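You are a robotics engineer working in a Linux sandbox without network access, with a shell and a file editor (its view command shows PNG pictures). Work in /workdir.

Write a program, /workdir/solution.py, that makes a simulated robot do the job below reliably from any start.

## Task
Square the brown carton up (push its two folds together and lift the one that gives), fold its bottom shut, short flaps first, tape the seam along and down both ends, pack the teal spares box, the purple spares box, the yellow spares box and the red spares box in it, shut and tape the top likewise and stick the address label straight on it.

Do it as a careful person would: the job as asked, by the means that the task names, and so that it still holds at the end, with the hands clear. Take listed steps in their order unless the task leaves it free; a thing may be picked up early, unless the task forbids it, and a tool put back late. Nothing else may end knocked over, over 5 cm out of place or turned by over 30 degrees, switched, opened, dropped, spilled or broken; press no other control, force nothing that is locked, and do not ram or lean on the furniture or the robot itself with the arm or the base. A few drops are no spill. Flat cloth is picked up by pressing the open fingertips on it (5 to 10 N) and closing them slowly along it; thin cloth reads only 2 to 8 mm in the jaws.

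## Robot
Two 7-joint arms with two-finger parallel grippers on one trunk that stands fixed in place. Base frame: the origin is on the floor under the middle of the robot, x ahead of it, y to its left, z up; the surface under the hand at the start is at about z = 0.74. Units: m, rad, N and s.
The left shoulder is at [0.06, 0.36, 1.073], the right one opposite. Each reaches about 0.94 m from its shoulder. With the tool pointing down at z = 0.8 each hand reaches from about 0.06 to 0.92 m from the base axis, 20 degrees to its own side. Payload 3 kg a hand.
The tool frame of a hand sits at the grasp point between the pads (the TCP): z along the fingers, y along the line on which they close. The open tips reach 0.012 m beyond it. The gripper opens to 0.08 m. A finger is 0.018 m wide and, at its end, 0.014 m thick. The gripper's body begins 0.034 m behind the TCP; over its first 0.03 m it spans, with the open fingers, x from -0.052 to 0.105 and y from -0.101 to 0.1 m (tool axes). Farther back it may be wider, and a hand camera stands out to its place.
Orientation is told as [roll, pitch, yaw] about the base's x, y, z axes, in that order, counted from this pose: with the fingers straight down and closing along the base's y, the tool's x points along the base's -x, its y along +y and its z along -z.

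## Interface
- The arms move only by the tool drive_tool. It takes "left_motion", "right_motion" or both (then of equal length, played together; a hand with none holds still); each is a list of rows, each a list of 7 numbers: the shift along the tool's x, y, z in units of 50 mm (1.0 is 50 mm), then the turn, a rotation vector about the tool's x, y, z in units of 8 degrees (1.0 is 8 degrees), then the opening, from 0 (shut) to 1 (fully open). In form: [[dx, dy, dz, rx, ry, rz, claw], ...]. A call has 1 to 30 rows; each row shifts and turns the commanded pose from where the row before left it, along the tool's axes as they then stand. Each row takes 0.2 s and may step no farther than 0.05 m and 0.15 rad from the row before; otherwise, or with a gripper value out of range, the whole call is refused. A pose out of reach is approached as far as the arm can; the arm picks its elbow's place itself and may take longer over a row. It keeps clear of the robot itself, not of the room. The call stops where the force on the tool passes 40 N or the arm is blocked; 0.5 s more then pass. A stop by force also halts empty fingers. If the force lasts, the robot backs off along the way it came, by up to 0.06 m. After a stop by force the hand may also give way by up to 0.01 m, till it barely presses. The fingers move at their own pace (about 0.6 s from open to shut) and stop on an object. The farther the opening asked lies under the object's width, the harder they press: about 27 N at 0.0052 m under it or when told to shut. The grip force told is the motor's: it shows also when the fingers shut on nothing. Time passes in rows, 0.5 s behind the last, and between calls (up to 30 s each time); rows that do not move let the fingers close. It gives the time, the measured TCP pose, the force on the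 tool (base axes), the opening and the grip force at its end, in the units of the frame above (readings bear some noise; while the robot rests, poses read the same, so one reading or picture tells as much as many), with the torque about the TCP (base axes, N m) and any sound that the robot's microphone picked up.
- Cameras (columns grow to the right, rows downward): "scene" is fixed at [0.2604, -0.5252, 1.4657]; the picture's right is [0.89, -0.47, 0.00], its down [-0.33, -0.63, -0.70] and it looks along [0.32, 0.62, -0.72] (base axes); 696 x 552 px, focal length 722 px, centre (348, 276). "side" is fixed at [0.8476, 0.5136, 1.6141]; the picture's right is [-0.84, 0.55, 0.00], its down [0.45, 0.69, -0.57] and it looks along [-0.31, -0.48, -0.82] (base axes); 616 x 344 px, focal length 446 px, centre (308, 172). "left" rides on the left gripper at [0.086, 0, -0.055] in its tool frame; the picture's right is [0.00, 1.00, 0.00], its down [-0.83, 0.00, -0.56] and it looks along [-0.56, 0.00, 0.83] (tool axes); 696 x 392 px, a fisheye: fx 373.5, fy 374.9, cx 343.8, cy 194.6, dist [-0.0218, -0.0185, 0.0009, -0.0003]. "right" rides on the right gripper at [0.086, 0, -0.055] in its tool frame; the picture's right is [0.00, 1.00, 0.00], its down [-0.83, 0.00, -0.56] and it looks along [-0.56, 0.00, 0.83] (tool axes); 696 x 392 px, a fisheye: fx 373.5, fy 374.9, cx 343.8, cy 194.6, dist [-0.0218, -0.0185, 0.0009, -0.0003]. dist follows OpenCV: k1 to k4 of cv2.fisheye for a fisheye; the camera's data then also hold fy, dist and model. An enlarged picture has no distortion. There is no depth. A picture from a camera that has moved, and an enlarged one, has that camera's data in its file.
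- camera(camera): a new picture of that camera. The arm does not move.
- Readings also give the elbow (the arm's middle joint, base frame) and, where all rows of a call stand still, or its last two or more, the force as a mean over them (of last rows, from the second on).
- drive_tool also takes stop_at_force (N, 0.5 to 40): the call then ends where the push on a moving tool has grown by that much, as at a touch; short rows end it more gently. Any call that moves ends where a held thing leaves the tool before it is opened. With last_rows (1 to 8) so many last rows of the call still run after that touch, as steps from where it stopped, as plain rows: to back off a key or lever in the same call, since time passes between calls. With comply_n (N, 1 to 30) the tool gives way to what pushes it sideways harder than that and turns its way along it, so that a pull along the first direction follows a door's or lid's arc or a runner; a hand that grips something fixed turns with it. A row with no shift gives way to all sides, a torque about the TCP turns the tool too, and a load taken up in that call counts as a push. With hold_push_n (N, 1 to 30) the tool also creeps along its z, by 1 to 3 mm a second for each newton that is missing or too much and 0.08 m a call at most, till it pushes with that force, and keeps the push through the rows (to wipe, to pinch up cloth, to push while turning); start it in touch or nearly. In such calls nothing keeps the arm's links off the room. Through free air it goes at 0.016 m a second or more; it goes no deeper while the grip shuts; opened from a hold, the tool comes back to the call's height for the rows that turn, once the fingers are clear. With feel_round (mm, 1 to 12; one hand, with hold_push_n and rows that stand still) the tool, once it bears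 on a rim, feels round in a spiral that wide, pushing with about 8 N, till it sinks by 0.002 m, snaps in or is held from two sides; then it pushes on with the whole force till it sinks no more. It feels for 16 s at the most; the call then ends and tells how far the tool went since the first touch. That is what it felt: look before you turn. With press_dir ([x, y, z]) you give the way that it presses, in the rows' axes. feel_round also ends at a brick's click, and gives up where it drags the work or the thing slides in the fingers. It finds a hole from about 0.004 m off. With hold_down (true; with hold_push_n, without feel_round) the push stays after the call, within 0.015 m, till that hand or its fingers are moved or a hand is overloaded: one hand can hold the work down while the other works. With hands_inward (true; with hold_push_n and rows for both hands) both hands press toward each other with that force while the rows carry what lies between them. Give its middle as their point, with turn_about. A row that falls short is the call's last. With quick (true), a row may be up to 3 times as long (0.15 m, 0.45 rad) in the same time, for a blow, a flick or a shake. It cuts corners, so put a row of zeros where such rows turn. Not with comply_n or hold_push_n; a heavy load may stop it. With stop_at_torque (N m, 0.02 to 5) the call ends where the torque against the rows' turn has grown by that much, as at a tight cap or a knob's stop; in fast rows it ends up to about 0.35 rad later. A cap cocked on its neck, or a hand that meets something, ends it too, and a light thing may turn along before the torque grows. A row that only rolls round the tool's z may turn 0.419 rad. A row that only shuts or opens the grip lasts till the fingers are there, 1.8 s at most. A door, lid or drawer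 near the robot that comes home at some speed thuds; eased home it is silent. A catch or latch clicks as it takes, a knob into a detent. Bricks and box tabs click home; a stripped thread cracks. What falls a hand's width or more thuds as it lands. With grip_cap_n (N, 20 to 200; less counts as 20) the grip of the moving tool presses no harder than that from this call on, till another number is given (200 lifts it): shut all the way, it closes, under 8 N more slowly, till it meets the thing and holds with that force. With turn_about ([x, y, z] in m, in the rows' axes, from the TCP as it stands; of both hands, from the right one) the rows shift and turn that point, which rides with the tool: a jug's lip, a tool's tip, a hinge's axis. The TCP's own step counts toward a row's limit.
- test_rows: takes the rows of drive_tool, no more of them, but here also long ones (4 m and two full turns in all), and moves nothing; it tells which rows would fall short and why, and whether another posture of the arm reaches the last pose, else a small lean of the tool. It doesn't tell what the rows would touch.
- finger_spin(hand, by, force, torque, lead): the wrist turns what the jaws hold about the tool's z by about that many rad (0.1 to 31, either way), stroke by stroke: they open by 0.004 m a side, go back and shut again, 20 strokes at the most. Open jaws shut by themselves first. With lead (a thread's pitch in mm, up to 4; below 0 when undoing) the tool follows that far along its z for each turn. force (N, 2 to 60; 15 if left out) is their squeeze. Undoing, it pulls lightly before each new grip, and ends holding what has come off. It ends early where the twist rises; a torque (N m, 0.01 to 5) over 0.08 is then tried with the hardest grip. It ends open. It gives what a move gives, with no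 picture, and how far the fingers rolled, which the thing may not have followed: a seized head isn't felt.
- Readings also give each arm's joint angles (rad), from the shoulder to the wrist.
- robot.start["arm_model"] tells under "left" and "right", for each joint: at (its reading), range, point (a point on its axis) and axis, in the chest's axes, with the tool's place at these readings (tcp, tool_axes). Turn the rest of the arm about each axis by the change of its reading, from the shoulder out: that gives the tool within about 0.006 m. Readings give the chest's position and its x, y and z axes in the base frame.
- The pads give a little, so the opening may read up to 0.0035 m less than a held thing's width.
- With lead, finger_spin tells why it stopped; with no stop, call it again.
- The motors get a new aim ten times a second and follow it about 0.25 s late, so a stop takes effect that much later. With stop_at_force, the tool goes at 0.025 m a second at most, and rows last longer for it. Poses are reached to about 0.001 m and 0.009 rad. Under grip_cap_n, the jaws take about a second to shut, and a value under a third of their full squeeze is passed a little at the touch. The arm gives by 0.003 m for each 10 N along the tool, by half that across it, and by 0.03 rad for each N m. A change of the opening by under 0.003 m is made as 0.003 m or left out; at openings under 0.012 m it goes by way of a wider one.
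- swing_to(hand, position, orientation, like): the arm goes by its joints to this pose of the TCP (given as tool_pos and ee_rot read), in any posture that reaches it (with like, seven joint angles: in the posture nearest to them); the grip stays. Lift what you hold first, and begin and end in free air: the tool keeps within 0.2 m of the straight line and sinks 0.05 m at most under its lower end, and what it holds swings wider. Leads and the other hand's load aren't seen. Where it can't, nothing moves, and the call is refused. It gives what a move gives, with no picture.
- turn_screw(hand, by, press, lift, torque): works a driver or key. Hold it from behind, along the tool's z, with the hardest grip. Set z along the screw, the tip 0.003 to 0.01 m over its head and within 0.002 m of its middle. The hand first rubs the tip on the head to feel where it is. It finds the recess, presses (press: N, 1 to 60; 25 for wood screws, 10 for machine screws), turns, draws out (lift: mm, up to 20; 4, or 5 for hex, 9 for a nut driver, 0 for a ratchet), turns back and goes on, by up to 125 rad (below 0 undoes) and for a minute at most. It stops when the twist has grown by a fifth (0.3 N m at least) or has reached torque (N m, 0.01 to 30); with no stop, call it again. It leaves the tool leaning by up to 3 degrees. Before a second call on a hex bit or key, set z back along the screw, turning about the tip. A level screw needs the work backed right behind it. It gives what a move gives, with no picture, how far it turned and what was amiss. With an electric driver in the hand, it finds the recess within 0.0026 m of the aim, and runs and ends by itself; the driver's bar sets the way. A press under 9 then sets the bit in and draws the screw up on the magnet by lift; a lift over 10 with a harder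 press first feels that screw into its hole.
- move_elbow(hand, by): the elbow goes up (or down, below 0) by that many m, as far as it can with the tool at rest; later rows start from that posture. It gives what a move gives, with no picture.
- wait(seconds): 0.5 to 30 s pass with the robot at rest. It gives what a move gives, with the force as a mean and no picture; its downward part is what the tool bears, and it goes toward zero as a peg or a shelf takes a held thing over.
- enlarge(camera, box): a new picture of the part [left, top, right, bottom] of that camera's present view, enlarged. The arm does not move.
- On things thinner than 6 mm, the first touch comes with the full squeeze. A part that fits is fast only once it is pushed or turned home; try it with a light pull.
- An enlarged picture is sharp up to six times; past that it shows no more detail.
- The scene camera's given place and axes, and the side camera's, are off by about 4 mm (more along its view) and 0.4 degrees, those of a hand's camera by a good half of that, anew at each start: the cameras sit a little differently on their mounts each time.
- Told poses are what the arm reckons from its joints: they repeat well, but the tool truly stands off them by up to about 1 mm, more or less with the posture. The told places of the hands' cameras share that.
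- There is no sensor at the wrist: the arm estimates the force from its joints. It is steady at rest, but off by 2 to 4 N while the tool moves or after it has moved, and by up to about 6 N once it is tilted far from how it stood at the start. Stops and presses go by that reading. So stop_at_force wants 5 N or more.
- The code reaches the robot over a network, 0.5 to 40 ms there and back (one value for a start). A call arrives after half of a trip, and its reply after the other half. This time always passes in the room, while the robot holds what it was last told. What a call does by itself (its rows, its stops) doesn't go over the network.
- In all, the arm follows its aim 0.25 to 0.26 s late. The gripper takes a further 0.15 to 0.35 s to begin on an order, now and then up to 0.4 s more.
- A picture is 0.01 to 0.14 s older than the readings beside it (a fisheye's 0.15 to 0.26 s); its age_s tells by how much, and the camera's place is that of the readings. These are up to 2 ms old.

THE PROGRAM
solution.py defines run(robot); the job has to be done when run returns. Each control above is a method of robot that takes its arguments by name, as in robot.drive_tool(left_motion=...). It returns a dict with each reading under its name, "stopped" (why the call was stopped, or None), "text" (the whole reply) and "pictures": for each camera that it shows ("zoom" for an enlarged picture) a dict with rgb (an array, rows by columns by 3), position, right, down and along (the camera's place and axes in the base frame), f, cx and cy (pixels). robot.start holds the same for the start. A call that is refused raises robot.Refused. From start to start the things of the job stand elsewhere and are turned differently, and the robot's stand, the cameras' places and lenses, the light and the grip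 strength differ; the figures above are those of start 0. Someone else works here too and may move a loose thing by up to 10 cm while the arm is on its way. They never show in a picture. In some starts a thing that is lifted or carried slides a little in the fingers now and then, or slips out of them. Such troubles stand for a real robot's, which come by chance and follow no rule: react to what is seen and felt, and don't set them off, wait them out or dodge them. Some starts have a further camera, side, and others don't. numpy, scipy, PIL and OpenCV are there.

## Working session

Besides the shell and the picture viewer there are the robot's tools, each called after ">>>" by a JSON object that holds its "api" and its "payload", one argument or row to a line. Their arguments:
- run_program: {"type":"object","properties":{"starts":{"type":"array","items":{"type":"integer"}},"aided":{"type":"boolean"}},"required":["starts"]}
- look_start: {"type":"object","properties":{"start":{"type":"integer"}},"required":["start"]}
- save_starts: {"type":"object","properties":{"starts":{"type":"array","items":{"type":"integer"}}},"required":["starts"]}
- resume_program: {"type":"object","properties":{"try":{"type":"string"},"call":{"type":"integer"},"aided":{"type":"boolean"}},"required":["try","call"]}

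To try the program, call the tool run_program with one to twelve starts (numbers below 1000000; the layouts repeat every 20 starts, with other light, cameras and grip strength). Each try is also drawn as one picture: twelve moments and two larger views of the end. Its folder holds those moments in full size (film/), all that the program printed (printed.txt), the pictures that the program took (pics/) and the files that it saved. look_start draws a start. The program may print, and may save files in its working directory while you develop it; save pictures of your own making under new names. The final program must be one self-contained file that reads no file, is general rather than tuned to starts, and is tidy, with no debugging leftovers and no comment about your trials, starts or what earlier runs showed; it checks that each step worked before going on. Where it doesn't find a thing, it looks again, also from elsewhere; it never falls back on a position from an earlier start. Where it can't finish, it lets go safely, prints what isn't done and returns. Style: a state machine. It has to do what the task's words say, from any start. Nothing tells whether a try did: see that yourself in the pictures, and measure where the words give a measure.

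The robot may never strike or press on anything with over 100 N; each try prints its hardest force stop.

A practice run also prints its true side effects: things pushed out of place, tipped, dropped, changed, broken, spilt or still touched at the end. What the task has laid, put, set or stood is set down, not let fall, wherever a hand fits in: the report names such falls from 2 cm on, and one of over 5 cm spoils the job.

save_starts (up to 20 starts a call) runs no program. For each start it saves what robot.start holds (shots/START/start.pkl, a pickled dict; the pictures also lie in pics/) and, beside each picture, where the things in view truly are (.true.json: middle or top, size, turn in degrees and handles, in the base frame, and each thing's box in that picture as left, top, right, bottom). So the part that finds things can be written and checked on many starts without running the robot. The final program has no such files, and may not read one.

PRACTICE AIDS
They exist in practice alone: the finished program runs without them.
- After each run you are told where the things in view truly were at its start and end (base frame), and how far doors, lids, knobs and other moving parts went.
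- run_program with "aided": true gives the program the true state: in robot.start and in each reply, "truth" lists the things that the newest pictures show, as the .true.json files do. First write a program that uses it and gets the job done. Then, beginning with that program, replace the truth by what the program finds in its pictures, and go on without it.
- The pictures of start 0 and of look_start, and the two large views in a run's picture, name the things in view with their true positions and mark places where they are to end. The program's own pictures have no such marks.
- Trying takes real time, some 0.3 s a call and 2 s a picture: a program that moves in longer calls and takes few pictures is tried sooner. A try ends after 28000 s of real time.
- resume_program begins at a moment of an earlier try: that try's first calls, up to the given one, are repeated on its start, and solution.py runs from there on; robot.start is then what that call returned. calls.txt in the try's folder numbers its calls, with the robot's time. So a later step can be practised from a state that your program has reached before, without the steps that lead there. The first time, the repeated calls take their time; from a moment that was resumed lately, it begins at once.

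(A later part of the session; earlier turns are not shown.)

```bash
cd /workdir; cat src/p5_job.py | sed -n 420,804p
```

```text
        self.locate(self.carton, self.gun, *self.boxes)
        flat = self.carton.frame
        for obstacles in (self.fixed(), self.fixed() + self.boxes):
            target = flat
            if not -8 < flat.yaw < 16 or clearance(self.opening_sweep(flat), obstacles) < ROOM / 2:
                target = next((place for place in flat_places(flat)
                               if clearance(self.opening_sweep(place), obstacles) > 2 * ROOM), flat)
            midway = between(flat, target, 0.5)
            points = np.concatenate([body_points(FlatCarton(*midway.origin[:2], midway.yaw)),
                                     self.opening_sweep(target), self.work_sweep(self.place)])
            if self.make_room(points):
                return self.clear
            if clearance(points, self.boxes) > 0:
                break
        if target is flat:
            return self.square
        self.drag(**{hand: [on_flat(s, flat), on_flat(s, target)] for hand, s in SIDE.items()})
        return self.clear

    def square(self):
        """Push the two folds together, lift the one that gives, and bend it past square."""
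        arms = self.arms
        arms.travel(*squaring_approach(self.carton.frame)[0], hold=1)
        for lower in (False, True):
            if not self.still_there(self.carton, self.shoot(*HANDS)):
                return self.clear
            if not lower:
                flat = self.carton.frame
                arms.settle(*HANDS)
                arms.both(squaring_approach(flat)[1:2], hold=1)
        if arms.both(squaring_approach(flat)[2:], step=0.01, hold=1, touch=12):
            return self.clear
        arms.both(squaring_arc(flat, [2]), step=0.003, hold=1)
        arms.both(squaring_arc(flat, np.linspace(2, 20, 13)[1:]), hold=2)
        arms.both(squaring_arc(flat, np.linspace(20, OVERBEND, 27)[1:]), hold=2)
        arms.wait(25)
        arms.wait(25)
        arms.both(squaring_lay_down(flat), hold=2)
        arms.both(squaring_release(flat)[:1], step=0.004, hold=2)
        arms.both(squaring_release(flat)[1:], step=0.02)
        return self.stand_up

    def clasp(self, beside):
        """Press both hands on the carton's long walls; beside(gap) gives their goals."""
        arms = self.arms
        if arms.both([beside(0.025)], step=0.02, hold=1, touch=12):
            raise Trouble('the hands met something beside the carton')
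        arms.both([beside(0.003)], step=0.01, hold=2)
        free = arms.force('left') - arms.force('right')
        arms.both([beside(-0.005)], step=0.002, hold=2)
        if abs((arms.force('left') - arms.force('right') - free) @ self.carton.frame.R[:, 1]) < 4:
            raise Trouble('the carton is not between the hands')

    def shift_carton(self, place):
        """Lift the standing carton a little between both hands and set it down at place."""
        arms, start = self.arms, self.carton.top
        end = Frame(*place.origin[:2], place.yaw, start.origin[2])
        arms.rest(*HANDS)
        arms.both([pair(on_side, start, 0.025, above) for above in (0.16, 0.06)])
        self.clasp(lambda gap: pair(on_side, start, gap))
        arms.both([pair(on_side, between(start, end, u), -0.005, 0.008)
                   for u in np.linspace(0, 1, 7)], step=0.008, turn=3.0, hold=1)
        arms.both([pair(on_side, end, -0.005)], step=0.003, hold=2)
        arms.both([pair(on_side, end, 0.025), pair(on_side, end, 0.025, 0.08)], step=0.012)
        self.carton.values[:3] = *place.origin[:2], place.yaw

    def turn_over(self, turn, end):
        """Take the carton between both hands and set it down a quarter turn on."""
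        arms, start = self.arms, self.carton
        arms.rest(*HANDS)
        arms.both([pair(over_side, start)])
        arms.both([turn.at(start, 0, 0.025, 0.08, max(turn.swing, -20)),
                   turn.at(start, 0, 0.025, 0.06)])
        self.clasp(lambda gap: turn.at(start, 0, gap))
        arms.both(turn.carry(start, end, -0.005), step=0.015, hold=1)
        arms.both([turn.at(end, 90, -0.005)], step=0.003, hold=2)
        arms.both([turn.at(end, 90, 0.025), turn.at(end, 90, 0.03, 0.06)], step=0.012)
        self.carton = end
        arms.both([pair(over_side, end)])

    def stand_up(self):
        """Stand the squared carton on its open top."""
        frame = self.carton.frame
        carton = self.look_at_carton(Carton(frame, lying=True, shut=False),
                                     Carton(frame, lying=False, shut=False),
                                     FlatCarton(*frame.origin[:2], frame.yaw))
        if isinstance(carton, FlatCarton):
            return self.clear
        self.done = 1
        if not carton.lying:
            return self.spread
        self.turn_over(STAND_UP, self.stages(self.place)[0])
        return self.stand_up

    def spread(self):
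        """Bend the long flaps outward, out of the way of the short ones."""
        carton = self.look_at_flaps((0, 0), (88, 20))
        arms, top = self.arms, carton.top
        first = np.clip(carton.flaps[2:].max(), 0, 35)
        self.come_to_carton(*pair(in_long_flap, top, first, 0.01, 0.05))
        angles = np.linspace(-10, -38 if carton.shut else -30, 3)
        arms.both([pair(in_long_flap, top, first, 0.012)]
                  + [pair(in_long_flap, top, angle) for angle in angles], step=0.01, hold=3)
        arms.both([pair(in_long_flap, top, -5, 0.004, above) for above in (0, 0.05)], step=0.02)
        return self.pack if carton.shut else self.fold_short

    def fold_short(self):
        """Fold the short flaps in, well past level, so that they stay down."""
        carton = self.look_at_flaps((0, -12), (88, -12))
        if carton.flaps[2:].max() > -3:
            return self.spread
        arms, top = self.arms, carton.top
        self.come_to_carton(*pair(on_short_flap, top, 0, 0.012, 0.05))
        arms.both([pair(on_short_flap, top, 0, 0.012)], step=0.02)
        arms.both([pair(on_short_flap, top, a) for a in np.linspace(0, 159, 18)[1:]],
                  step=0.012, hold=2)
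        arms.wait(25)
        arms.both([pair(on_short_flap, top, a) for a in np.linspace(159, 70, 10)[1:]], step=0.012)
        arms.both([pair(on_short_flap, top, 70, 0, 0.08)])
        return self.fold_long

    def fold_long(self):
        """Fold the long flaps down over the short ones."""
        carton = self.look_at_flaps((88, -12), (88, 50))
        if carton.flaps[2:].min() > 35:
            return self.tape
        if carton.flaps[:2].min() < 60 or carton.flaps[2:].max() > -3:
            return self.fold_short
        arms, top = self.arms, carton.top
        self.come_to_carton(*pair(on_long_flap, top, -20, 0.014, 0.05))
        arms.both([pair(on_long_flap, top, -20, 0.012)]
                  + [pair(on_long_flap, top, a) for a in np.linspace(-20, 91, 16)],
                  step=0.012, hold=2)
        arms.wait(20)
        arms.both([pair(on_long_flap, top, 91, 0, 0.08)], step=0.01)
        return self.tape

    def tape(self):
        """Tape the seam from the far end to the near one while the left hand holds it shut."""
        if self.taped:
            return self.check_tape
        carton = self.look_at_flaps((88, 50), (88, 85))
        if carton.flaps[2:].min() < 35:
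            return self.fold_long
        self.done = 5 if carton.shut else 2
        if astray(carton.frame, self.place):
            self.shift_carton(self.place)
            return self.tape
        arms, top = self.arms, carton.top.moved(z=SKIN)
        arms.rest(*HANDS)
        self.take_gun()
        arms.move(viewpoint(top(0.04, -0.18, 0.1), 0.4, top.yaw - 90, 55),
                  gun_at(top, 0.06, 0.04, 10, y=-0.18), hold=1)
        self.check_gun_hold(*self.shoot('left'))
        arms.travel(left=on_seam(top, 0.08), hold=1)
        if not self.carton_stays('left'):
            raise Trouble('the carton has moved')
        arms.go('left', on_seam(top, 0.04))
        arms.go('left', on_seam(top, -0.005), step=0.006, hold=2)
        self.tape_far_end(top)
        arms.go('left', [Goal(top(-0.05, 0, 0.05)), Goal(top(-0.04, 0.12, 0.08)),
                         beside_seam(top, 0.03)])
        arms.go('left', beside_seam(top, -0.008), step=0.008, hold=2)
        self.tape_near_end(top)
        self.taped = True
        if carton.shut:
            self.gun_place.values[1] += self.parked
            self.parked = 0.0
        arms.move(beside_seam(top, 0.1), gun_at(top, -HALF_LENGTH - 0.047, -TAPE_LEG, 36, y=-0.135))
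        self.put_down(self.gun_place)
        return self.check_tape

    def roll(self, top, *path, step=0.008):
        """Take the roller along a path of (x, z, slant); True if tape is heard to unwind."""
        if abs(self.arms.width('right') - self.held.opening) > 0.001:   # the gun has sagged
            self.check_hold()
        self.arms.heard = ''
        self.arms.go('right', [self.held.corrected(gun_at(top, *place)) for place in path],
                     step=step, turn=3.5, hold=2)
        return 'rip' in self.arms.heard

    def tape_far_end(self, top):
        """Press the tape's end onto the far wall and roll up over the edge."""
        arms, r, wall = self.arms, ROLLER_RADIUS, HALF_LENGTH + SKIN
        arms.go('right', [gun_at(top, 0.15, 0.03, 0, y=-0.05), gun_at(top, 0.15, -0.03, 5)])
        self.check_gun_hold()
        self.roll(top, (wall + r + 0.006, -TAPE_LEG, 5))
        for x in wall + r - np.arange(0.005, 0.016, 0.002):
            if self.roll(top, (x, -TAPE_LEG, 5), step=0.004):
                break
        x -= 0.004
        self.roll(top, (x, -TAPE_LEG, 5))
        if not self.roll(top, (x, 0.004, 5)):
            raise Trouble('the tape does not stick to the far wall')
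        self.roll(top, (x, r + 0.003, 5), (wall - 0.012, r + 0.003, 5), step=0.004)
        free = arms.force('right')[2]
        self.roll(top, (wall - 0.014, r - 0.005, 5), step=0.004)
        push = arms.force('right')[2] - free
        self.held.values[0] -= np.clip(push - 12, -10, 10) * 0.0004
        self.roll(top, (wall - 0.018, r - 0.005, 5), (0.07, r - 0.005, 5))

    def tape_near_end(self, top):
        """Roll along the seam and down the near wall, and cut the tape there."""
        r, wall = ROLLER_RADIUS, -HALF_LENGTH - SKIN
        self.check_hold()
        if not self.roll(top, (wall + 0.004, r - 0.005, 5)):
            raise Trouble('the tape does not stick to the seam')
        self.roll(top, *((wall + 0.004, r + 0.001, slant) for slant in np.linspace(5, 72, 11)))
        self.check_hold()
        clear = wall - r - 0.006
        self.roll(top, (wall - 0.009, r + 0.001, 72), (clear, 0.005, 72), (clear, -0.01, 72))
        for x in wall - r + np.arange(0.005, 0.018, 0.003):
            self.roll(top, (x, -0.01, 72), step=0.004)
            if self.roll(top, (x, -TAPE_LEG, 72)):
                break
            self.roll(top, (x - 0.004, -0.01, 72))
        self.roll(top, *((x - 0.009, -TAPE_LEG, slant) for slant in np.linspace(72, 36, 7)))
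        for x in x + np.arange(-0.006, 0.009, 0.002):
            if 'snap' in self.arms.heard:
                break
            self.roll(top, (x, -TAPE_LEG, 36), step=0.004)
        if 'snap' not in self.arms.heard:
            raise Trouble('the tape was not cut')
        self.roll(top, (wall - 0.045, -TAPE_LEG, 36))

    def check_tape(self):
        """See that the flaps stay shut and the tape runs along the seam and down both ends."""
        carton = self.look_at_flaps((88, 85), (88, 50))
        top, views = carton.top.moved(z=SKIN), self.shoot(*HANDS)
        views += self.look(**{
            hand: viewpoint(top(s * 0.1, 0, -0.02), 0.3, top.yaw - s * 90 - 60, 35)
            for hand, s in SIDE.items()})
        self.taped = False
        if carton.flaps[2:].min() < 70 or not tape_shows(views, top):
            print('check_tape: the tape is not as it should be')
            return self.tape
        self.done = 6 if carton.shut else 3
        return self.stick_label if carton.shut else self.lay_down

    def lay_down(self):
        """Turn the carton onto its side."""
        frame = self.carton.frame
        if self.look_at_carton(Carton(frame, lying=False, shut=False, short=88, long=85),
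                               Carton(frame, lying=True, shut=True)).lying:
            return self.set_upright
        lying = self.stages(self.place)[1]
        if astray(self.carton.frame, lying.frame):
            self.shift_carton(lying.frame)
        else:
            self.turn_over(LAY_DOWN, lying)
        return self.lay_down

    def set_upright(self):
        """Turn the carton onto its taped bottom."""
        frame = self.carton.frame
        if not self.look_at_carton(Carton(frame, lying=True, shut=True),
                                   Carton(frame, lying=False, shut=True)).lying:
            return self.spread
        self.turn_over(SET_UPRIGHT, Carton(self.place, lying=False, shut=True))
        return self.set_upright

    def pack(self):
        """See which boxes are in the carton, and fetch the next one."""
        carton = self.look_at_flaps((0, -14))
        self.arms.rest('left')
        view, = self.look(right=viewpoint(carton.frame(z=0.05), 0.36, carton.frame.yaw + 90, 3))
        self.boxes = [box for box in self.boxes if area_inside(view, carton, box) < 0.0005]
        if not self.boxes:
            self.done = 4
            return self.fold_short
        if carton.flaps[2:].max() > -6:
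            return self.spread
        self.locate(*self.boxes)
        self.arms.rest('right')
        box = self.boxes[0]
        obstacles = [carton, *self.others(box)]
        ready = not box.on_end and best_grasp(box, True, obstacles)
        if ready or not self.make_room(body_points(carton)):
            self.take_box(box, True, obstacles)
            self.set_in(box)
        return self.pack

    def set_in(self, box):
        """Set the held box on the lower of the two piles in the carton, or else on the other."""
        arms, frame = self.arms, self.carton.frame
        for side in sorted(self.piles, key=self.piles.get):
            R = frame.R @ rz(side * 90) @ ry(PACKING_TILT) @ DOWN
            above, near, lowest = (Goal(frame(0, side * 0.021, z), R, 0.0)
                                   for z in (0.26, 0.16, 0.057))
            arms.travel(left=above, hold=1)
            self.check_hold()
            if abs(self.held.values[3]) > 9:
                raise Trouble(f'the {box.colour} box has slid in the fingers')
            if not self.carton_stays('right'):
                raise Trouble('the carton has moved')
            arms.settle('left')
            arms.go('left', near, step=0.02)
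            touched = arms.go('left', lowest, step=0.005, hold=2, touch=9)
            reached = arms.pose('left')[0][2] - TABLE + grip_depth(box, True)
            self.piles[side] = reached if touched else self.piles[side] + box.size[2]
            if reached < PILE_LIMIT:
                arms.go('left', Goal(grip=(box.size[1] + 0.012) / OPENING), hold=3)
                self.held = None
                arms.go('left', Goal(above.p), step=0.02)
                return
            arms.go('left', above, step=0.02)
        raise Trouble(f'the {box.colour} box does not go in')

    def stick_label(self):
        """Peel the label off its feeder, lay it beside the seam and press it on."""
        self.peel_label()
        if not self.carton_stays('right'):
            top = self.carton.top
            self.find(self.carton, self.look(right=viewpoint(top(), 0.4, top.yaw + 90, 32)))
        spot = self.carton.top.moved(y=LABEL_OFFSET, z=SKIN)
        self.lay_label(spot)
        self.press_label(spot)
        return self.finish

    def peel_label(self):
        """Pinch the label's free end with the left hand, and draw it up over the feeder."""
        arms, label = self.arms, self.label
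        view = viewpoint(label.frame(z=FEEDER_HEIGHT), 0.24, label.frame.yaw, 15)
        if not self.find(label, self.look(left=view)):
            self.locate(label)
            raise Trouble('the label has moved')
        first, before, under, pinch = label_pinch(label)
        upright = pinching(label.frame.yaw, 90)
        arms.travel(left=Goal(first.p + 0.08 * UP, upright, first.grip))
        arms.go('left', first, hold=1)
        arms.settle('left')
        arms.go('left', [before, under], step=0.01, hold=2)
        arms.go('left', pinch, step=0.004, hold=2)
        arms.go('left', Goal(grip=0.0), hold=4)
        way = (0.005, 0, 0.02), (0.022, 0, 0.05), (0.04, 0, 0.08), (0.04, 0, 0.13)
        arms.go('left', [Goal(pinch.p + label.frame.R @ shift) for shift in way],
                step=0.008, hold=2)
        face = lattice((-0.01, 0.02, 0.05), (-0.033, 0, 0.033), [FEEDER_HEIGHT])
        if np.nanmean(share(self.shoot('left'), 'white', label.frame.to_base(face))) > 0.4:
            raise Trouble('the label is still on its feeder')

    def lay_label(self, spot):
        """Set the label's far end down, hold it with the right hand, and draw the left one out."""
        arms = self.arms
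        arms.go('left', [Goal(arms.aim['left'][0] + vec(-0.03, 0, 0.06),
                              pinching(self.label.frame.yaw, 90)),
                         Goal(spot(-0.01, 0, 0.16), pinching(spot.yaw, 90)),
                         Goal(spot(-0.005, 0, 0.12), pinching(spot.yaw, 45))], hold=2)
        arms.go('left', [Goal(spot(x, 0, z), pinching(spot.yaw, steep)) for x, z, steep in
                         ((-0.005, 0.085, 45), (-0.015, 0.07, 45), (-0.026, 0.052, 46),
                          (-0.034, 0.038, 48))], step=0.005, hold=2)
        R = spot.R @ rx(10) @ ry(22) @ rz(170) @ DOWN
        touching = spot(0.046, 0, 0.009 * sin(22) + 0.014 * sin(10)) - TIP * R[:, 2]
        away = Goal(spot(0.13, -0.12, 0.13), rz(160) @ DOWN, 0.0)
        arms.travel(right=away)
        arms.go('right', [Goal(spot(0.1, 0, 0.06), R), Goal(touching + 0.02 * UP)], hold=1)
        arms.go('right', Goal(touching - 0.004 * UP), step=0.004, hold=2)
        arms.go('left', Goal(spot(-0.03, 0, 0.04), grip=0.15), hold=3)
        arms.go('left', Goal(spot(-0.065, 0, 0.045)), step=0.003, hold=2)
        arms.go('left', Goal(spot(-0.104, 0.02, 0.1)))
        arms.go('right', [Goal(spot(0.06, 0, 0.05)), away])
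        arms.rest('right')

    def press_label(self, spot):
        """Press the label on in three places with the left hand's fingertips."""
        arms = self.arms
        arms.travel(left=Goal(spot(0.04, 0, 0.04), spot.R @ DOWN, 0.0))
        for x in (0.04, 0.0, -0.04):
            arms.go('left', [Goal(spot(x, 0, 0.03)), Goal(spot(x, 0, TIP - 0.004))],
                    step=0.006, hold=2)
            arms.go('left', Goal(spot(x, 0, 0.04)), step=0.01)

    def finish(self):
        """See that the label sticks straight."""
        top = self.carton.top
        stuck = Label(*top(y=LABEL_OFFSET)[:2], top.yaw)
        stuck.base = top.origin[2] + SKIN - FEEDER_HEIGHT
        fit([stuck], self.look(left=viewpoint(top(), 0.3, top.yaw, 10)), reaches=(24, 12, 6, 3))
        if stuck.support > SURE and abs(stuck.frame.yaw - top.yaw) < 5:
            self.done = 7
        return None


def run(robot):
    Job(robot).run()
```

```bash
cd /workdir; cat src/p1_base.py; cat dev/S; cat dev/harness.py; cat dev/ed.py
```

```text
"""Square up, tape, pack and label a folding carton with two arms.

The job is a state machine (class Job). Things are found with the hand cameras,
by fitting the outlines of simple solids to the pictures, and each state checks
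its result by sight, force or sound before it names the next one.
"""
import copy
from collections import Counter, namedtuple
from itertools import islice, product

import cv2
import numpy as np
from scipy.spatial.transform import Rotation

# ------------------------------------------------------------------ geometry

HANDS = ('left', 'right')
SIDE = {'left': 1, 'right': -1}
TABLE = 0.74
UP = np.array([0.0, 0.0, 1.0])
DOWN = np.diag([-1.0, 1.0, -1.0])       # tool axes with the fingers straight down
TIP = 0.012                             # from the TCP to the fingertips
OPENING = 0.08
TRAVEL_HEIGHT = 1.07                    # of the TCP: above all that stands on the table

Goal = namedtuple('Goal', 'p R grip', defaults=(None, None, None))


def vec(*values):
    return np.array(values, float)


def sin(degrees):
    return np.sin(np.radians(degrees))


def cos(degrees):
    return np.cos(np.radians(degrees))


def rx(a):
    return np.array([[1, 0, 0], [0, cos(a), -sin(a)], [0, sin(a), cos(a)]])


def ry(a):
    return np.array([[cos(a), 0, sin(a)], [0, 1, 0], [-sin(a), 0, cos(a)]])


def rz(a):
    return np.array([[cos(a), -sin(a), 0], [sin(a), cos(a), 0], [0, 0, 1]])


def wrap(angle, period=360):
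    return (angle + period / 2) % period - period / 2


def easy_yaw(hand, p):
    """The tool's yaw at p that has the wrist in the middle of its range."""
    s = SIDE[hand]
    return 1.2 * np.degrees(np.arctan2(p[1] - s * 0.36, p[0] - 0.06)) - s * 45


def twist(hand, goal):
    """How far a tool is turned about the vertical, counted within the range of its wrist."""
    *_, z, w = Rotation.from_matrix(goal[1] @ DOWN).as_quat()
    middle = easy_yaw(hand, goal[0])
    return middle + wrap(np.degrees(2 * np.arctan2(z, w)) - middle)


def degrees(rotation):
    return np.degrees(rotation.magnitude())


def apart(a, b):
    """A distance between two poses, in which a degree counts as 2 mm."""
    return np.linalg.norm(a[0] - b[0]) + 0.002 * degrees(Rotation.from_matrix(a[1].T @ b[1]))


def overhead(hand, p):
    """The place at travelling height over p, or the nearest one that the arm reaches easily."""
    shoulder = vec(0.06, SIDE[hand] * 0.36, max(p[2], TRAVEL_HEIGHT))
    outward = vec(p[0], p[1], shoulder[2]) - shoulder
    distance = np.linalg.norm(outward)
    return shoulder + outward * np.clip(distance, 0.43, 0.67) / distance


def to_wrist(hand, goal):
    """The way from the shoulder to the wrist, and how far the arm has to span for it."""
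    outward = goal.p - 0.207 * goal.R[:, 2] - vec(0.06, SIDE[hand] * 0.36, TRAVEL_HEIGHT)
    x, y, z = outward @ goal.R
    return outward, np.hypot(np.hypot(x, y) - 0.088, z)


def unstretched(hand, goal):
    """The goal, drawn towards the shoulder if the arm would be stretched there."""
    outward, span = to_wrist(hand, goal)
    return goal._replace(p=goal.p - max(span - 0.67, 0) * outward / np.linalg.norm(outward))


def strain(hand, goal):
    """How far a goal lies outside the arm's comfortable range; a degree counts as 1 mm."""
    span, turned = to_wrist(hand, goal)[1], twist(hand, goal) - easy_yaw(hand, goal.p)
    return max(0.235 - span, span - 0.68, 0.001 * (abs(turned) - 150), 0)


def at_height(p, z):
    return vec(p[0], p[1], z)


def backed(goal, distance):
    return goal._replace(p=goal.p - distance * goal.R[:, 2])


class Frame:
    """An upright frame: frame(x, y, z) is that point in base coordinates."""

    def __init__(self, x, y, yaw, z=TABLE):
        self.origin = vec(x, y, z)
        self.yaw = yaw
        self.R = rz(yaw)

    def __call__(self, x=0.0, y=0.0, z=0.0):
        return self.origin + self.R @ vec(x, y, z)

    def moved(self, x=0.0, y=0.0, z=0.0):
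        x, y, z = self(x, y, z)
        return Frame(x, y, self.yaw, z)

    def to_base(self, points):
        return points @ self.R.T + self.origin

    def to_local(self, points):
        return (points - self.origin) @ self.R


def between(a, b, u):
    x, y, z = a.origin + u * (b.origin - a.origin)
    return Frame(x, y, a.yaw + u * (b.yaw - a.yaw), z)


def astray(frame, place, distance=0.04, angle=10):
    return (np.linalg.norm(frame.origin - place.origin) > distance
            or abs(wrap(frame.yaw - place.yaw)) > angle)


class Trouble(Exception):
    """A step did not go as planned."""


# ---------------------------------------------------------------------- arms

class Arms:
    """Turns goals in the base frame into the rows of drive_tool."""

    USUAL_JOINTS = vec(0.2, -0.2, -0.1, 2.2, 0.0, 1.1, 0.1)

    def __init__(self, robot):
        self.robot = robot
        self.reading = robot.start
        self.aim = {hand: self.pose(hand) for hand in HANDS}
        self.grip = {hand: min(1.0, self.width(hand) / OPENING) for hand in HANDS}
        self.resting = {hand: vec(0.54, s * 0.3, TRAVEL_HEIGHT + 0.02) for hand, s in SIDE.items()}
        self.heard = ''
        self.way_back = {}              # after a stop: goals a little way back on the path

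    def pose(self, hand):
        turn = Rotation.from_euler('xyz', self.reading[hand + '_ee_rot']).as_matrix()
        return np.array(self.reading[hand + '_tool_pos']), turn @ DOWN

    def force(self, hand):
        return np.array(self.reading[hand + '_force'])

    def width(self, hand):
        return self.reading[hand + '_grip_width']

    def note(self, reply):
        self.reading = reply
        self.heard += ''.join(line for line in reply['text'].split('\n')
                              if line.startswith('heard'))

    def trail(self, goals, step, turn):
        """For each hand, its goals row by row; the hands pass their k-th goals together."""
        trails = {hand: [Goal(*self.aim[hand], self.grip[hand])] for hand in goals}
        for k in range(max(map(len, goals.values()))):
            legs, count = {}, 1
            for hand, path in goals.items():
                start = trails[hand][-1]
                p, R, grip = (old if new is None else new
                              for old, new in zip(start, path[min(k, len(path) - 1)]))
                shift, spin = p - start.p, Rotation.from_matrix(start.R.T @ R)
                legs[hand] = start, shift, spin, float(grip)
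                count = max(count, np.linalg.norm(shift) / step, degrees(spin) / turn)
            for hand, (start, shift, spin, grip) in legs.items():
                trails[hand] += [Goal(start.p + u * shift, start.R @ (spin ** u).as_matrix(), grip)
                                 for u in np.linspace(0, 1, int(np.ceil(count - 1e-6)) + 1)[1:]]
        return trails

    @staticmethod
    def row(start, end):
        spin = Rotation.from_matrix(start.R.T @ end.R).as_rotvec(degrees=True)
        return [*(start.R.T @ (end.p - start.p) / 0.05).tolist(), *(spin / 8).tolist(), end.grip]

    def move(self, left=None, right=None, step=0.04, turn=7.0, hold=0, touch=None):
        """Go through the goals. With touch (N), stop there and return True."""
        goals = {hand: path if isinstance(path, list) else [path]
                 for hand, path in zip(HANDS, (left, right)) if path is not None}
        trails = {hand: trail + trail[-1:] * hold
                  for hand, trail in self.trail(goals, step, turn).items()}
        options = {} if touch is None else {'stop_at_force': touch}
        self.way_back = {}
        for first in range(0, max(map(len, trails.values())) - 1, 30):
            parts = {hand: trail[first:first + 31] for hand, trail in trails.items()}
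            self.note(self.robot.drive_tool(**options, **{
                hand + '_motion': list(map(self.row, part, part[1:]))
                for hand, part in parts.items()}))
            for hand, part in parts.items():
                self.aim[hand], self.grip[hand] = part[-1][:2], part[-1].grip
            stopped = self.reading['stopped']
            if stopped or 'out of reach' in self.reading['text']:
                self.settle(*goals)
                if touch and stopped and 'limit' not in stopped and 'blocked' not in stopped:
                    return True
                for hand, trail in trails.items():
                    gaps = [apart(goal, self.aim[hand]) for goal in trail[:first + 31]]
                    behind = [goal for goal, gap in zip(trail[:np.argmin(gaps) + 1], gaps)
                              if gap > 0.03] or trail[:1]
                    self.way_back[hand] = Goal(*behind[-1][:2])
                raise Trouble(stopped or 'a pose was out of reach')
        return False

    def go(self, hand, path, **options):
        return self.move(**{hand: path}, **options)

    def both(self, pairs, **options):
        """Move along a list of (left goal, right goal)."""
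        return self.move([a for a, _ in pairs], [b for _, b in pairs], **options)

    def settle(self, *hands):
        """Count the next moves from where the hands really are."""
        for hand in hands:
            self.aim[hand] = self.pose(hand)

    def wait(self, seconds):
        self.note(self.robot.wait(seconds=seconds))

    def travel(self, left=None, right=None, **options):
        """Go up, across and down to the goals, turning the wrist the way that it can."""
        paths = {}
        for hand, goal in zip(HANDS, (left, right)):
            if goal is not None:
                p, R = self.aim[hand]
                start, end = overhead(hand, p), overhead(hand, goal.p)
                midway = rz((twist(hand, (p, R)) + twist(hand, goal)) / 2) @ DOWN
                paths[hand] = [Goal(start), Goal((start + end) / 2, midway),
                               goal._replace(p=end), goal]
        self.move(**paths, **options)

    def rest(self, *hands):
        """Take empty hands up and to their own sides, with the arms in the usual posture."""
        for hand in hands:
            s, p, place = SIDE[hand], self.aim[hand][0], self.resting[hand]
            usual = self.USUAL_JOINTS * vec(s, 1, s, 1, s, 1, 1)
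            if p[2] < TRAVEL_HEIGHT - 0.005:
                self.go(hand, Goal(overhead(hand, p)))
            if apart(self.aim[hand], (place, DOWN)) > 0.01:
                self.note(self.robot.swing_to(hand=hand, position=place.tolist(),
                                              orientation=[0.0] * 3, like=usual.tolist()))
                self.settle(hand)
                if self.reading['stopped']:
                    raise Trouble(self.reading['stopped'])


#!/bin/bash
# S [args of harness.main]: build and install the dev stub
cd /workdir; python3 src/build.py; python3 -m pyflakes dev/sol.py 2>/dev/null
cat > solution.py <<EOT
import sys; sys.path.insert(0,'/workdir/dev')
import harness
def run(robot): harness.main(robot,$1)
EOT
python3 -c "import sys; sys.path.insert(0,'dev'); import sol"
"""dev wrapper: logging, truth comparison, checkpoints"""
import sys,os,pickle,time,builtins,traceback,json
sys.path.insert(0,'/workdir/dev')
import sol
from sol import *
np.set_printoptions(precision=4,suppress=True,linewidth=220)
LOG=open('log.txt','a',buffering=1)
def log(*a): builtins.print(*a,file=LOG)
sol.print=lambda *a: (log('!!',*a),builtins.print(*a))
def r(v,n=3): return str(np.round(v,n).tolist()).replace(', ',' ')
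WATCH=(); WATCHCAM=('scene',)
def watch(s,rep):
    T=s.T; f=vec(*T['brown carton']['centre']); out=f"carton{r(f)} {T['brown carton']['yaw']}/{T['brown carton'].get('tilt')}"
    g=s.fresh.get('red tape gun')
    if g:
        R=Rotation.from_euler('xyz',rep['right_ee_rot']).as_matrix(); p=vec(*rep['right_tool_pos'])
        out+=f" gun{r((vec(*g['centre'])-p)@R*1e3,0)} h{r((vec(*g['handles'][0])-p)@R*1e3,0)} w{rep['right_grip_width']} g{rep['right_gripper_force']} F{r(rep['right_force'],0)}"
    return out
class Spy:
    def __init__(s,robot,n=0): s._r=robot; s.start=robot.start; s.Refused=robot.Refused; s.n=n; s.T={}; s.fresh={}; s.t=robot.start['time']; s.calls=open('trace.txt','a',buffering=1); s.note(robot.start)
    def note(s,rep):
        if rep.get('truth'):
            s.fresh={t['name']:t for t in rep['truth']}; s.T.update(s.fresh)
    def __getattr__(s,name):
        def f(**kw):
            if LIMIT and s.n>=LIMIT: raise Stop()
            rep=getattr(s._r,name)(**kw); s.n+=1; s.note(rep); s.t=rep.get('time',s.t)
            if name!='camera':
                fr=[x for x in traceback.extract_stack() if x.filename.endswith('sol.py') and x.name not in('move','go','both','run','travel','<lambda>')]
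                fr=fr or traceback.extract_stack()[-3:-1]
                hs=[h for h in HANDS if h+'_motion' in kw or kw.get('hand')==h] or HANDS
                heard=[l[7:] for l in rep['text'].split('\n') if l.startswith('heard')]
                line=f"{s.n} {s.t:.0f}s {'>'.join(f'{x.name}:{x.lineno}' for x in fr[-2:])} "+' '.join(f"{h[0].upper()}{r(rep[h+'_tool_pos'])} F{r(rep[h+'_force'],1)} T{r(rep[h+'_wrist_torque'],2)} w{rep[h+'_grip_width']} g{rep[h+'_gripper_force']} q{r(rep[h+'_joint angles'],1)} el{r(rep[h+'_elbow'],2)}" for h in hs)+f" {heard or ''} {rep['stopped'] or ''}"
                s.calls.write(line+'\n')
                odd=[x for x in heard if set(x.replace(',',' ').split())-{'rip'}]
                if rep['stopped'] or odd or 'out of reach' in rep['text']: log('   ',s.n,f"{fr[-1].name}:{fr[-1].lineno}",name,odd or '',(rep['stopped'] or '')[:100],[l[:150] for l in rep['text'].split('\n') if 'out of reach' in l] or '')
                if WATCH and fr[-1].name in WATCH:
                    for cam in WATCHCAM: q=s._r.camera(camera=cam); s.note(q)
                    s.n+=len(WATCHCAM); log('   W',s.n,fr[-1].name,watch(s,rep))
                if rep['left_elbow'][1]>0.45: log('    elbow',s.n,rep['left_elbow'])
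            return rep
        return f
def name(t): return t.colour if isinstance(t,Box) else type(t).__name__+('' if not isinstance(t,Carton) else '/'+'SL'[t.lying]+'os'[t.shut])
def versus(t,T):
    try:
        if isinstance(t,FlatCarton): c=T['brown carton']; yaw=c['yaw']+90; P=vec(*c['centre'])+rz(yaw)@vec(0,-.08,0); per=360
        elif isinstance(t,Carton):
            f=vec(*T['brown carton']['centre']); k=T.get('brown carton back wall'); fl=' '.join(''.join(w[0] for w in n.split()[2:4])+f"={v['now']:.0f}" for n,v in T.items() if 'now' in v and 'carton' in n and abs(v['now'])>.5)
            if k is None: return f" true front {r(f)} yaw {T['brown carton']['yaw']} {fl}"
            P=(f+k['centre'])/2; return f" err{r((t.values[:2]-P[:2])*1e3,1)} z{P[2]:.3f} yaw {T['brown carton']['yaw']} {fl}"
        elif isinstance(t,Box): c=T[t.colour+' spares box']; yaw=c['yaw']+90; P=vec(*c['centre']); per=90 if t.colour=='yellow' else 180
        elif isinstance(t,Label): c=T['address label']; yaw=c['yaw']+90; P=vec(*c['centre']); per=360
        elif isinstance(t,Gun): c=T['red tape gun']; yaw=c['yaw']; P=vec(*c['centre']); per=360
        else: return ''
        return f" err{r([*((t.values[:2]-P[:2])*1e3),wrap(t.values[2]-yaw,per)],1)}"
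    except KeyError: return ''
def desc(t,T): return f"{name(t)}{r(t.values[:2])} {r(t.values[2:],0 if len(t.values)>3 else 1)} s{t.support:.2f}{versus(t,T)}"
_ai=sol.area_inside
def _area(v,c,b):
    a=_ai(v,c,b); log('      area',b.colour,round(a*1e6)); return a
sol.area_inside=_area
_fit=sol.fit
def _f(things,*a,**k):
    _fit(things,*a,**k)
    if sys._getframe(1).f_code.co_name=='finish': log('      LABEL',desc(things[0],{}))
sol.fit=_f
_tw=sol.twist
def _twist(h,g):
    t=_tw(h,g)
    if sys._getframe(1).f_code.co_name=='travel' and abs(t-easy_yaw(h,g[0]))>150: log('      TWIST',h,round(t),round(t-easy_yaw(h,g[0])),[f'{x.name}:{x.lineno}' for x in traceback.extract_stack()[-5:-2]])
    return t
sol.twist=_twist
class Stop(BaseException): pass
STATES=[n for n,f in vars(Job).items() if callable(f)]; STATES=STATES[STATES.index('survey'):]
class DevJob(Job):
    until=None
    def shoot(s,*hands):
        v=Job.shoot(s,*hands[:1]); s.T=dict(s.robot.fresh)
        for h in hands[1:]: v+=Job.shoot(s,h); s.T.update(s.robot.fresh)
        for i,(h,x) in enumerate(zip(hands,v)): pickle.dump((x.picture,s.eyes[h].values.copy(),s.eyes[h].grey,s.arms.pose(h),s.arms.width(h),s.T),open(f'view{s.robot.n-len(hands)+i+1:03d}.pkl','wb')) if SAVE else 0
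        return v
    def find(s,t,views):
        ok=Job.find(s,t,views); v=versus(t,s.T)
        if not ok and sys._getframe(1).f_code.co_name!='look_at_carton' or ok and (isinstance(t,Carton) or t.support<0.75): log('    ',s.robot.n,'find' if ok else 'MISS',desc(t,s.T if ok else {}))
        return ok
    def still_there(s,t,views):
        ok=Job.still_there(s,t,views); log('    ',s.robot.n,'near' if ok else 'MOVED',desc(t,s.T)); return ok
    def check_hold(s,*views):
        Job.check_hold(s,*views); h=s.held; e=''
        t=s.T.get('red tape gun' if isinstance(h.thing,Gun) else h.thing.colour+' spares box')
        if t:
            c=h.thing.frame(z=h.thing.size[2]/2) if isinstance(h.thing,Box) else h.thing.frame(0,0,.029)
            e=f"true{r(((vec(*t['centre'])-h.pose[0])@h.pose[1]-(c-h.grasp.p)@h.grasp.R)*1e3,0)} tilt{t.get('tilt')}"
        log('    ',s.robot.n,'SLID' if abs(h.values[3])>5 or abs(h.values[:3]).max()>.006 or h.support<.6 else 'held',name(h.thing),r(h.values*[1e3,1e3,1e3,1,1],1),f's{h.support:.2f}',e)
    def choose_place(s):
        p=Job.choose_place(s); log('     place',r(p.origin[:2]),*[r(e.values*[1e3,1e3,1e3,1,1,1],1) for e in s.eyes.values()],desc(s.leaflet,{})); return p
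def wrapstate(n):
    def f(s,*a,**k):
        if not a and not k and sys._getframe(1).f_code.co_name=='run':
            log(f'[{s.robot.n}|{s.robot.t:.0f}s] {n}')
            d={k:v for k,v in vars(s).items() if k not in('robot','arms','survey','state')}; pickle.dump((n,d,s.arms.aim,s.arms.grip),open(f'ck{s.robot.n:03d}.pkl','wb'))
            if n==s.until or DROPS and n=='right_gun' and max(s.visits.values())>6: raise Stop()
        return getattr(Job,n)(s,*a,**k)
    f.__name__=n; return f
for n in STATES: setattr(DevJob,n,wrapstate(n))
SAVE=True
def main(robot,ck=None,until=None,state=None,watch=(),cams=('scene',),limit=None):
    global WATCH,WATCHCAM,LIMIT; WATCH=watch; WATCHCAM=cams; LIMIT=limit
    if isinstance(ck,(int,tuple)):
        import glob,re
        c=[]
        for run in (ck if isinstance(ck,tuple) else (ck,)):
          for f in glob.glob(f'/workdir/runs/{run:03d}_*/log.txt'):
            for m in re.finditer(r'^\[(\d+)\|(\d+)s\]',open(f).read(),re.M):
                if abs(int(m[2])-robot.start['time'])<40:
                    p=f'{os.path.dirname(f)}/ck{int(m[1]):03d}.pkl'; a=pickle.load(open(p,'rb'))[2]
                    c.append((abs(int(m[2])-robot.start['time'])*.001+sum(np.linalg.norm(a[h][0]-robot.start[h+'_tool_pos']) for h in HANDS),p))
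        ck=min(c)[1]; log('from',ck,sorted(c)[:2])
    n=int(ck[-7:-4]) if ck else 0
    job=DevJob(Spy(robot,n)); job.until=until
    if ck:
        st,d,job.arms.aim,job.arms.grip=pickle.load(open(ck,'rb')); vars(job).update(d); job.until=until; job.state=getattr(job,state or st)
        job.gun.__dict__.setdefault('failed_grasps',[])
        job.arms.resting['right'][1]=job.place.origin[1]-.22
        if job.gun_place is None: job.gun_place=Gun(*job.gun.values)
    try: job.run()
    except Stop: pass
    except Exception: log(traceback.format_exc()); raise
    log('END done',job.done,{k:v for k,v in job.visits.items() if v>2},f'{job.robot.t:.0f}s')

def gun_truth(s):
    s.robot.camera(camera='right'); g=s.robot.T.get('red tape gun'); return {k:g[k] for k in('centre','yaw','tilt','handles')}
_ffg=Job.find_fallen_gun
def ffg(s):
    s.robot.T.pop('red tape gun',None); GD.clear()
    try: g=_ffg(s)
    finally: t=s.robot.T.get('red tape gun'); log('      TRUE',t and [t[k] for k in('centre','yaw','tilt','handles')])
    log('      FALLEN',r(g.point(vec(0,0,.029))),r(g.values[2:],0),r(g.point(vec(-.093,-.017,.029))),f's{g.support:.2f}',GL); return g
DevJob.find_fallen_gun=ffg
DROPS=[]
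def drops(s):
    log(f'[{s.robot.n}|{s.robot.t:.0f}s] drops')
    if not DROPS: raise Stop()
    s.look_at_flaps((88,50)); s.arms.rest(*HANDS)
    u=DROPS.pop(0); s.visits.clear(); top=s.carton.top.moved(z=SKIN); arms=s.arms
    gun=s.gun; way=lifting(gun,None); old=sol.lifting
    if u<1: sol.lifting=lambda t,g:[tipped(t,v) for v in np.linspace(0,u,8)]
    try: s.take_gun()
    finally: sol.lifting=old
    if u>1:
        P=[way[-1],gun_at(top,.06,.04,10,y=-.18),gun_at(top,.15,.03,0,y=-.05),gun_at(top,-.16,-.042,36,y=-.135),way[-1]]
        k=int(u)-1; a,b=P[k],P[k+1]; f=u-int(u)
        if k>=1: arms.go('right',a if k==1 else [P[1],a])
        arms.go('right',Goal(a.p+f*(b.p-a.p),a.R@(Rotation.from_matrix(a.R.T@b.R)**f).as_matrix()),hold=2)
    log('   DROP',u,r(arms.aim['right'][0])); p,R=arms.aim['right']
    s.held=None; s.gun.dropped=True
    try: arms.go('right',Goal(grip=.4))
    except Trouble as t: log('   (drop)',t)
    arms.go('right',Goal(p-.04*R[:,2]),step=.05); arms.wait(2)
    return s.drops
DevJob.drops=drops
GL=[]; GD={}
_lk=FallenGun.likeness
def lk(g,v):
    x=_lk(g,v); GD[id(g)]=(round(float(x),2),*[int(a) for a in g.values[2:]]); GL[:]=sorted(GD.values())[-1:-4:-1]; return x
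FallenGun.likeness=lk
_rd=Job.reach_down
def rd(s,h,g):
    if sys._getframe(1).f_code.co_name=='right_gun': log('      PLAN grip',g.grip,r(g.p),'z',r(g.R[:,2],1),'x',r(g.R[:,0],1))
    return _rd(s,h,g)
DevJob.reach_down=rd
def sub(f,*pairs):
    p='/workdir/src/'+[x for x in __import__('os').listdir('/workdir/src') if x.startswith(f'p{f}_')][0]; s=open(p).read()
    for a,b in zip(pairs[::2],pairs[1::2]):
        assert s.count(a)==1,(s.count(a),a); s=s.replace(a,b)
    open(p,'w').write(s)
def between(f,a,b,new):
    p='/workdir/src/'+[x for x in __import__('os').listdir('/workdir/src') if x.startswith(f'p{f}_')][0]; s=open(p).read()
    assert s.count(a)==1,(s.count(a),a); i=s.index(a); j=s.index(b,i+1) if b else len(s); open(p,'w').write(s[:i]+new+s[j:])
```

```bash
cd /workdir; ls runs | tail -30; cat dev/exp.py | head -120; uptime; nproc; ps aux --sort=-%cpu | head -8
```

```text
113_start69
114_start69
115_start69
116_start70
116_start71
116_start72
116_start73
116_start74
116_start75
116_start76
116_start77
116_start78
116_start79
117_start80
117_start81
117_start82
117_start83
117_start84
117_start85
117_start86
117_start87
117_start88
117_start89
118_start86
118_start87
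119_start86
120_start86
121_start86
122_start86
123_start75
from steps import *
def main(b):
    C,Q=A(0.536,-0.092,0.845),Rz(29*D); W=lambda x,y,z: C+Q@A(x,y,z); b.pic('scene')
    b.grip['left']=0
    put_label2(b,C,Q)
    R=Q@R0
    b.move(left=[(W(0.04,0.039,0.1),R,0.4)])
    for x in (0.04,0.0,-0.04):
        b.move(left=[(W(x,0.039,0.035),),(W(x,0.039,0.02),)],step=0.015); b.move(left=[(W(x,0.039,0.008),)],step=0.004,hold=2); f=b.F('left'); b.move(left=[(W(x,0.039,0.035),)],step=0.01); print(x,f,lab(b),b.sounds())
    b.move(left=[(W(0.0,0.039,0.15),R,1)],hold=2); b.pic('left'); b.zoom('scene',C,220)
 19:58:28 up 17:49,  0 users,  load average: 0.01, 0.01, 0.00
2
USER       PID %CPU %MEM    VSZ   RSS TTY      STAT START   TIME COMMAND
root         1  0.4  0.3  67256 14904 ?        S<Ll 02:09   5:13 /process_api --firecracker-init --addr 0.0.0.0:2024 --max-ws-buffer-size 32768 --block-local-connections --log-vsock-port 5002 --control-vsock-port 5001 --listen-vsock-port 2024 --tcp-readiness-only --auth-required
root     15694  0.3  0.0      0     0 ?        I    14:26   1:15 [kdamond.0]
root     18160  0.0  0.0      0     0 ?        I    17:59   0:01 [kworker/1:1-virtio_vsock]
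root        15  0.0  0.0      0     0 ?        I    02:09   0:08 [rcu_preempt]
root     18733  0.0  0.0      0     0 ?        I    18:32   0:00 [kworker/0:2-virtio_vsock]
root        41  0.0  0.0      0     0 ?        S    02:09   0:02 [kcompactd0]
```

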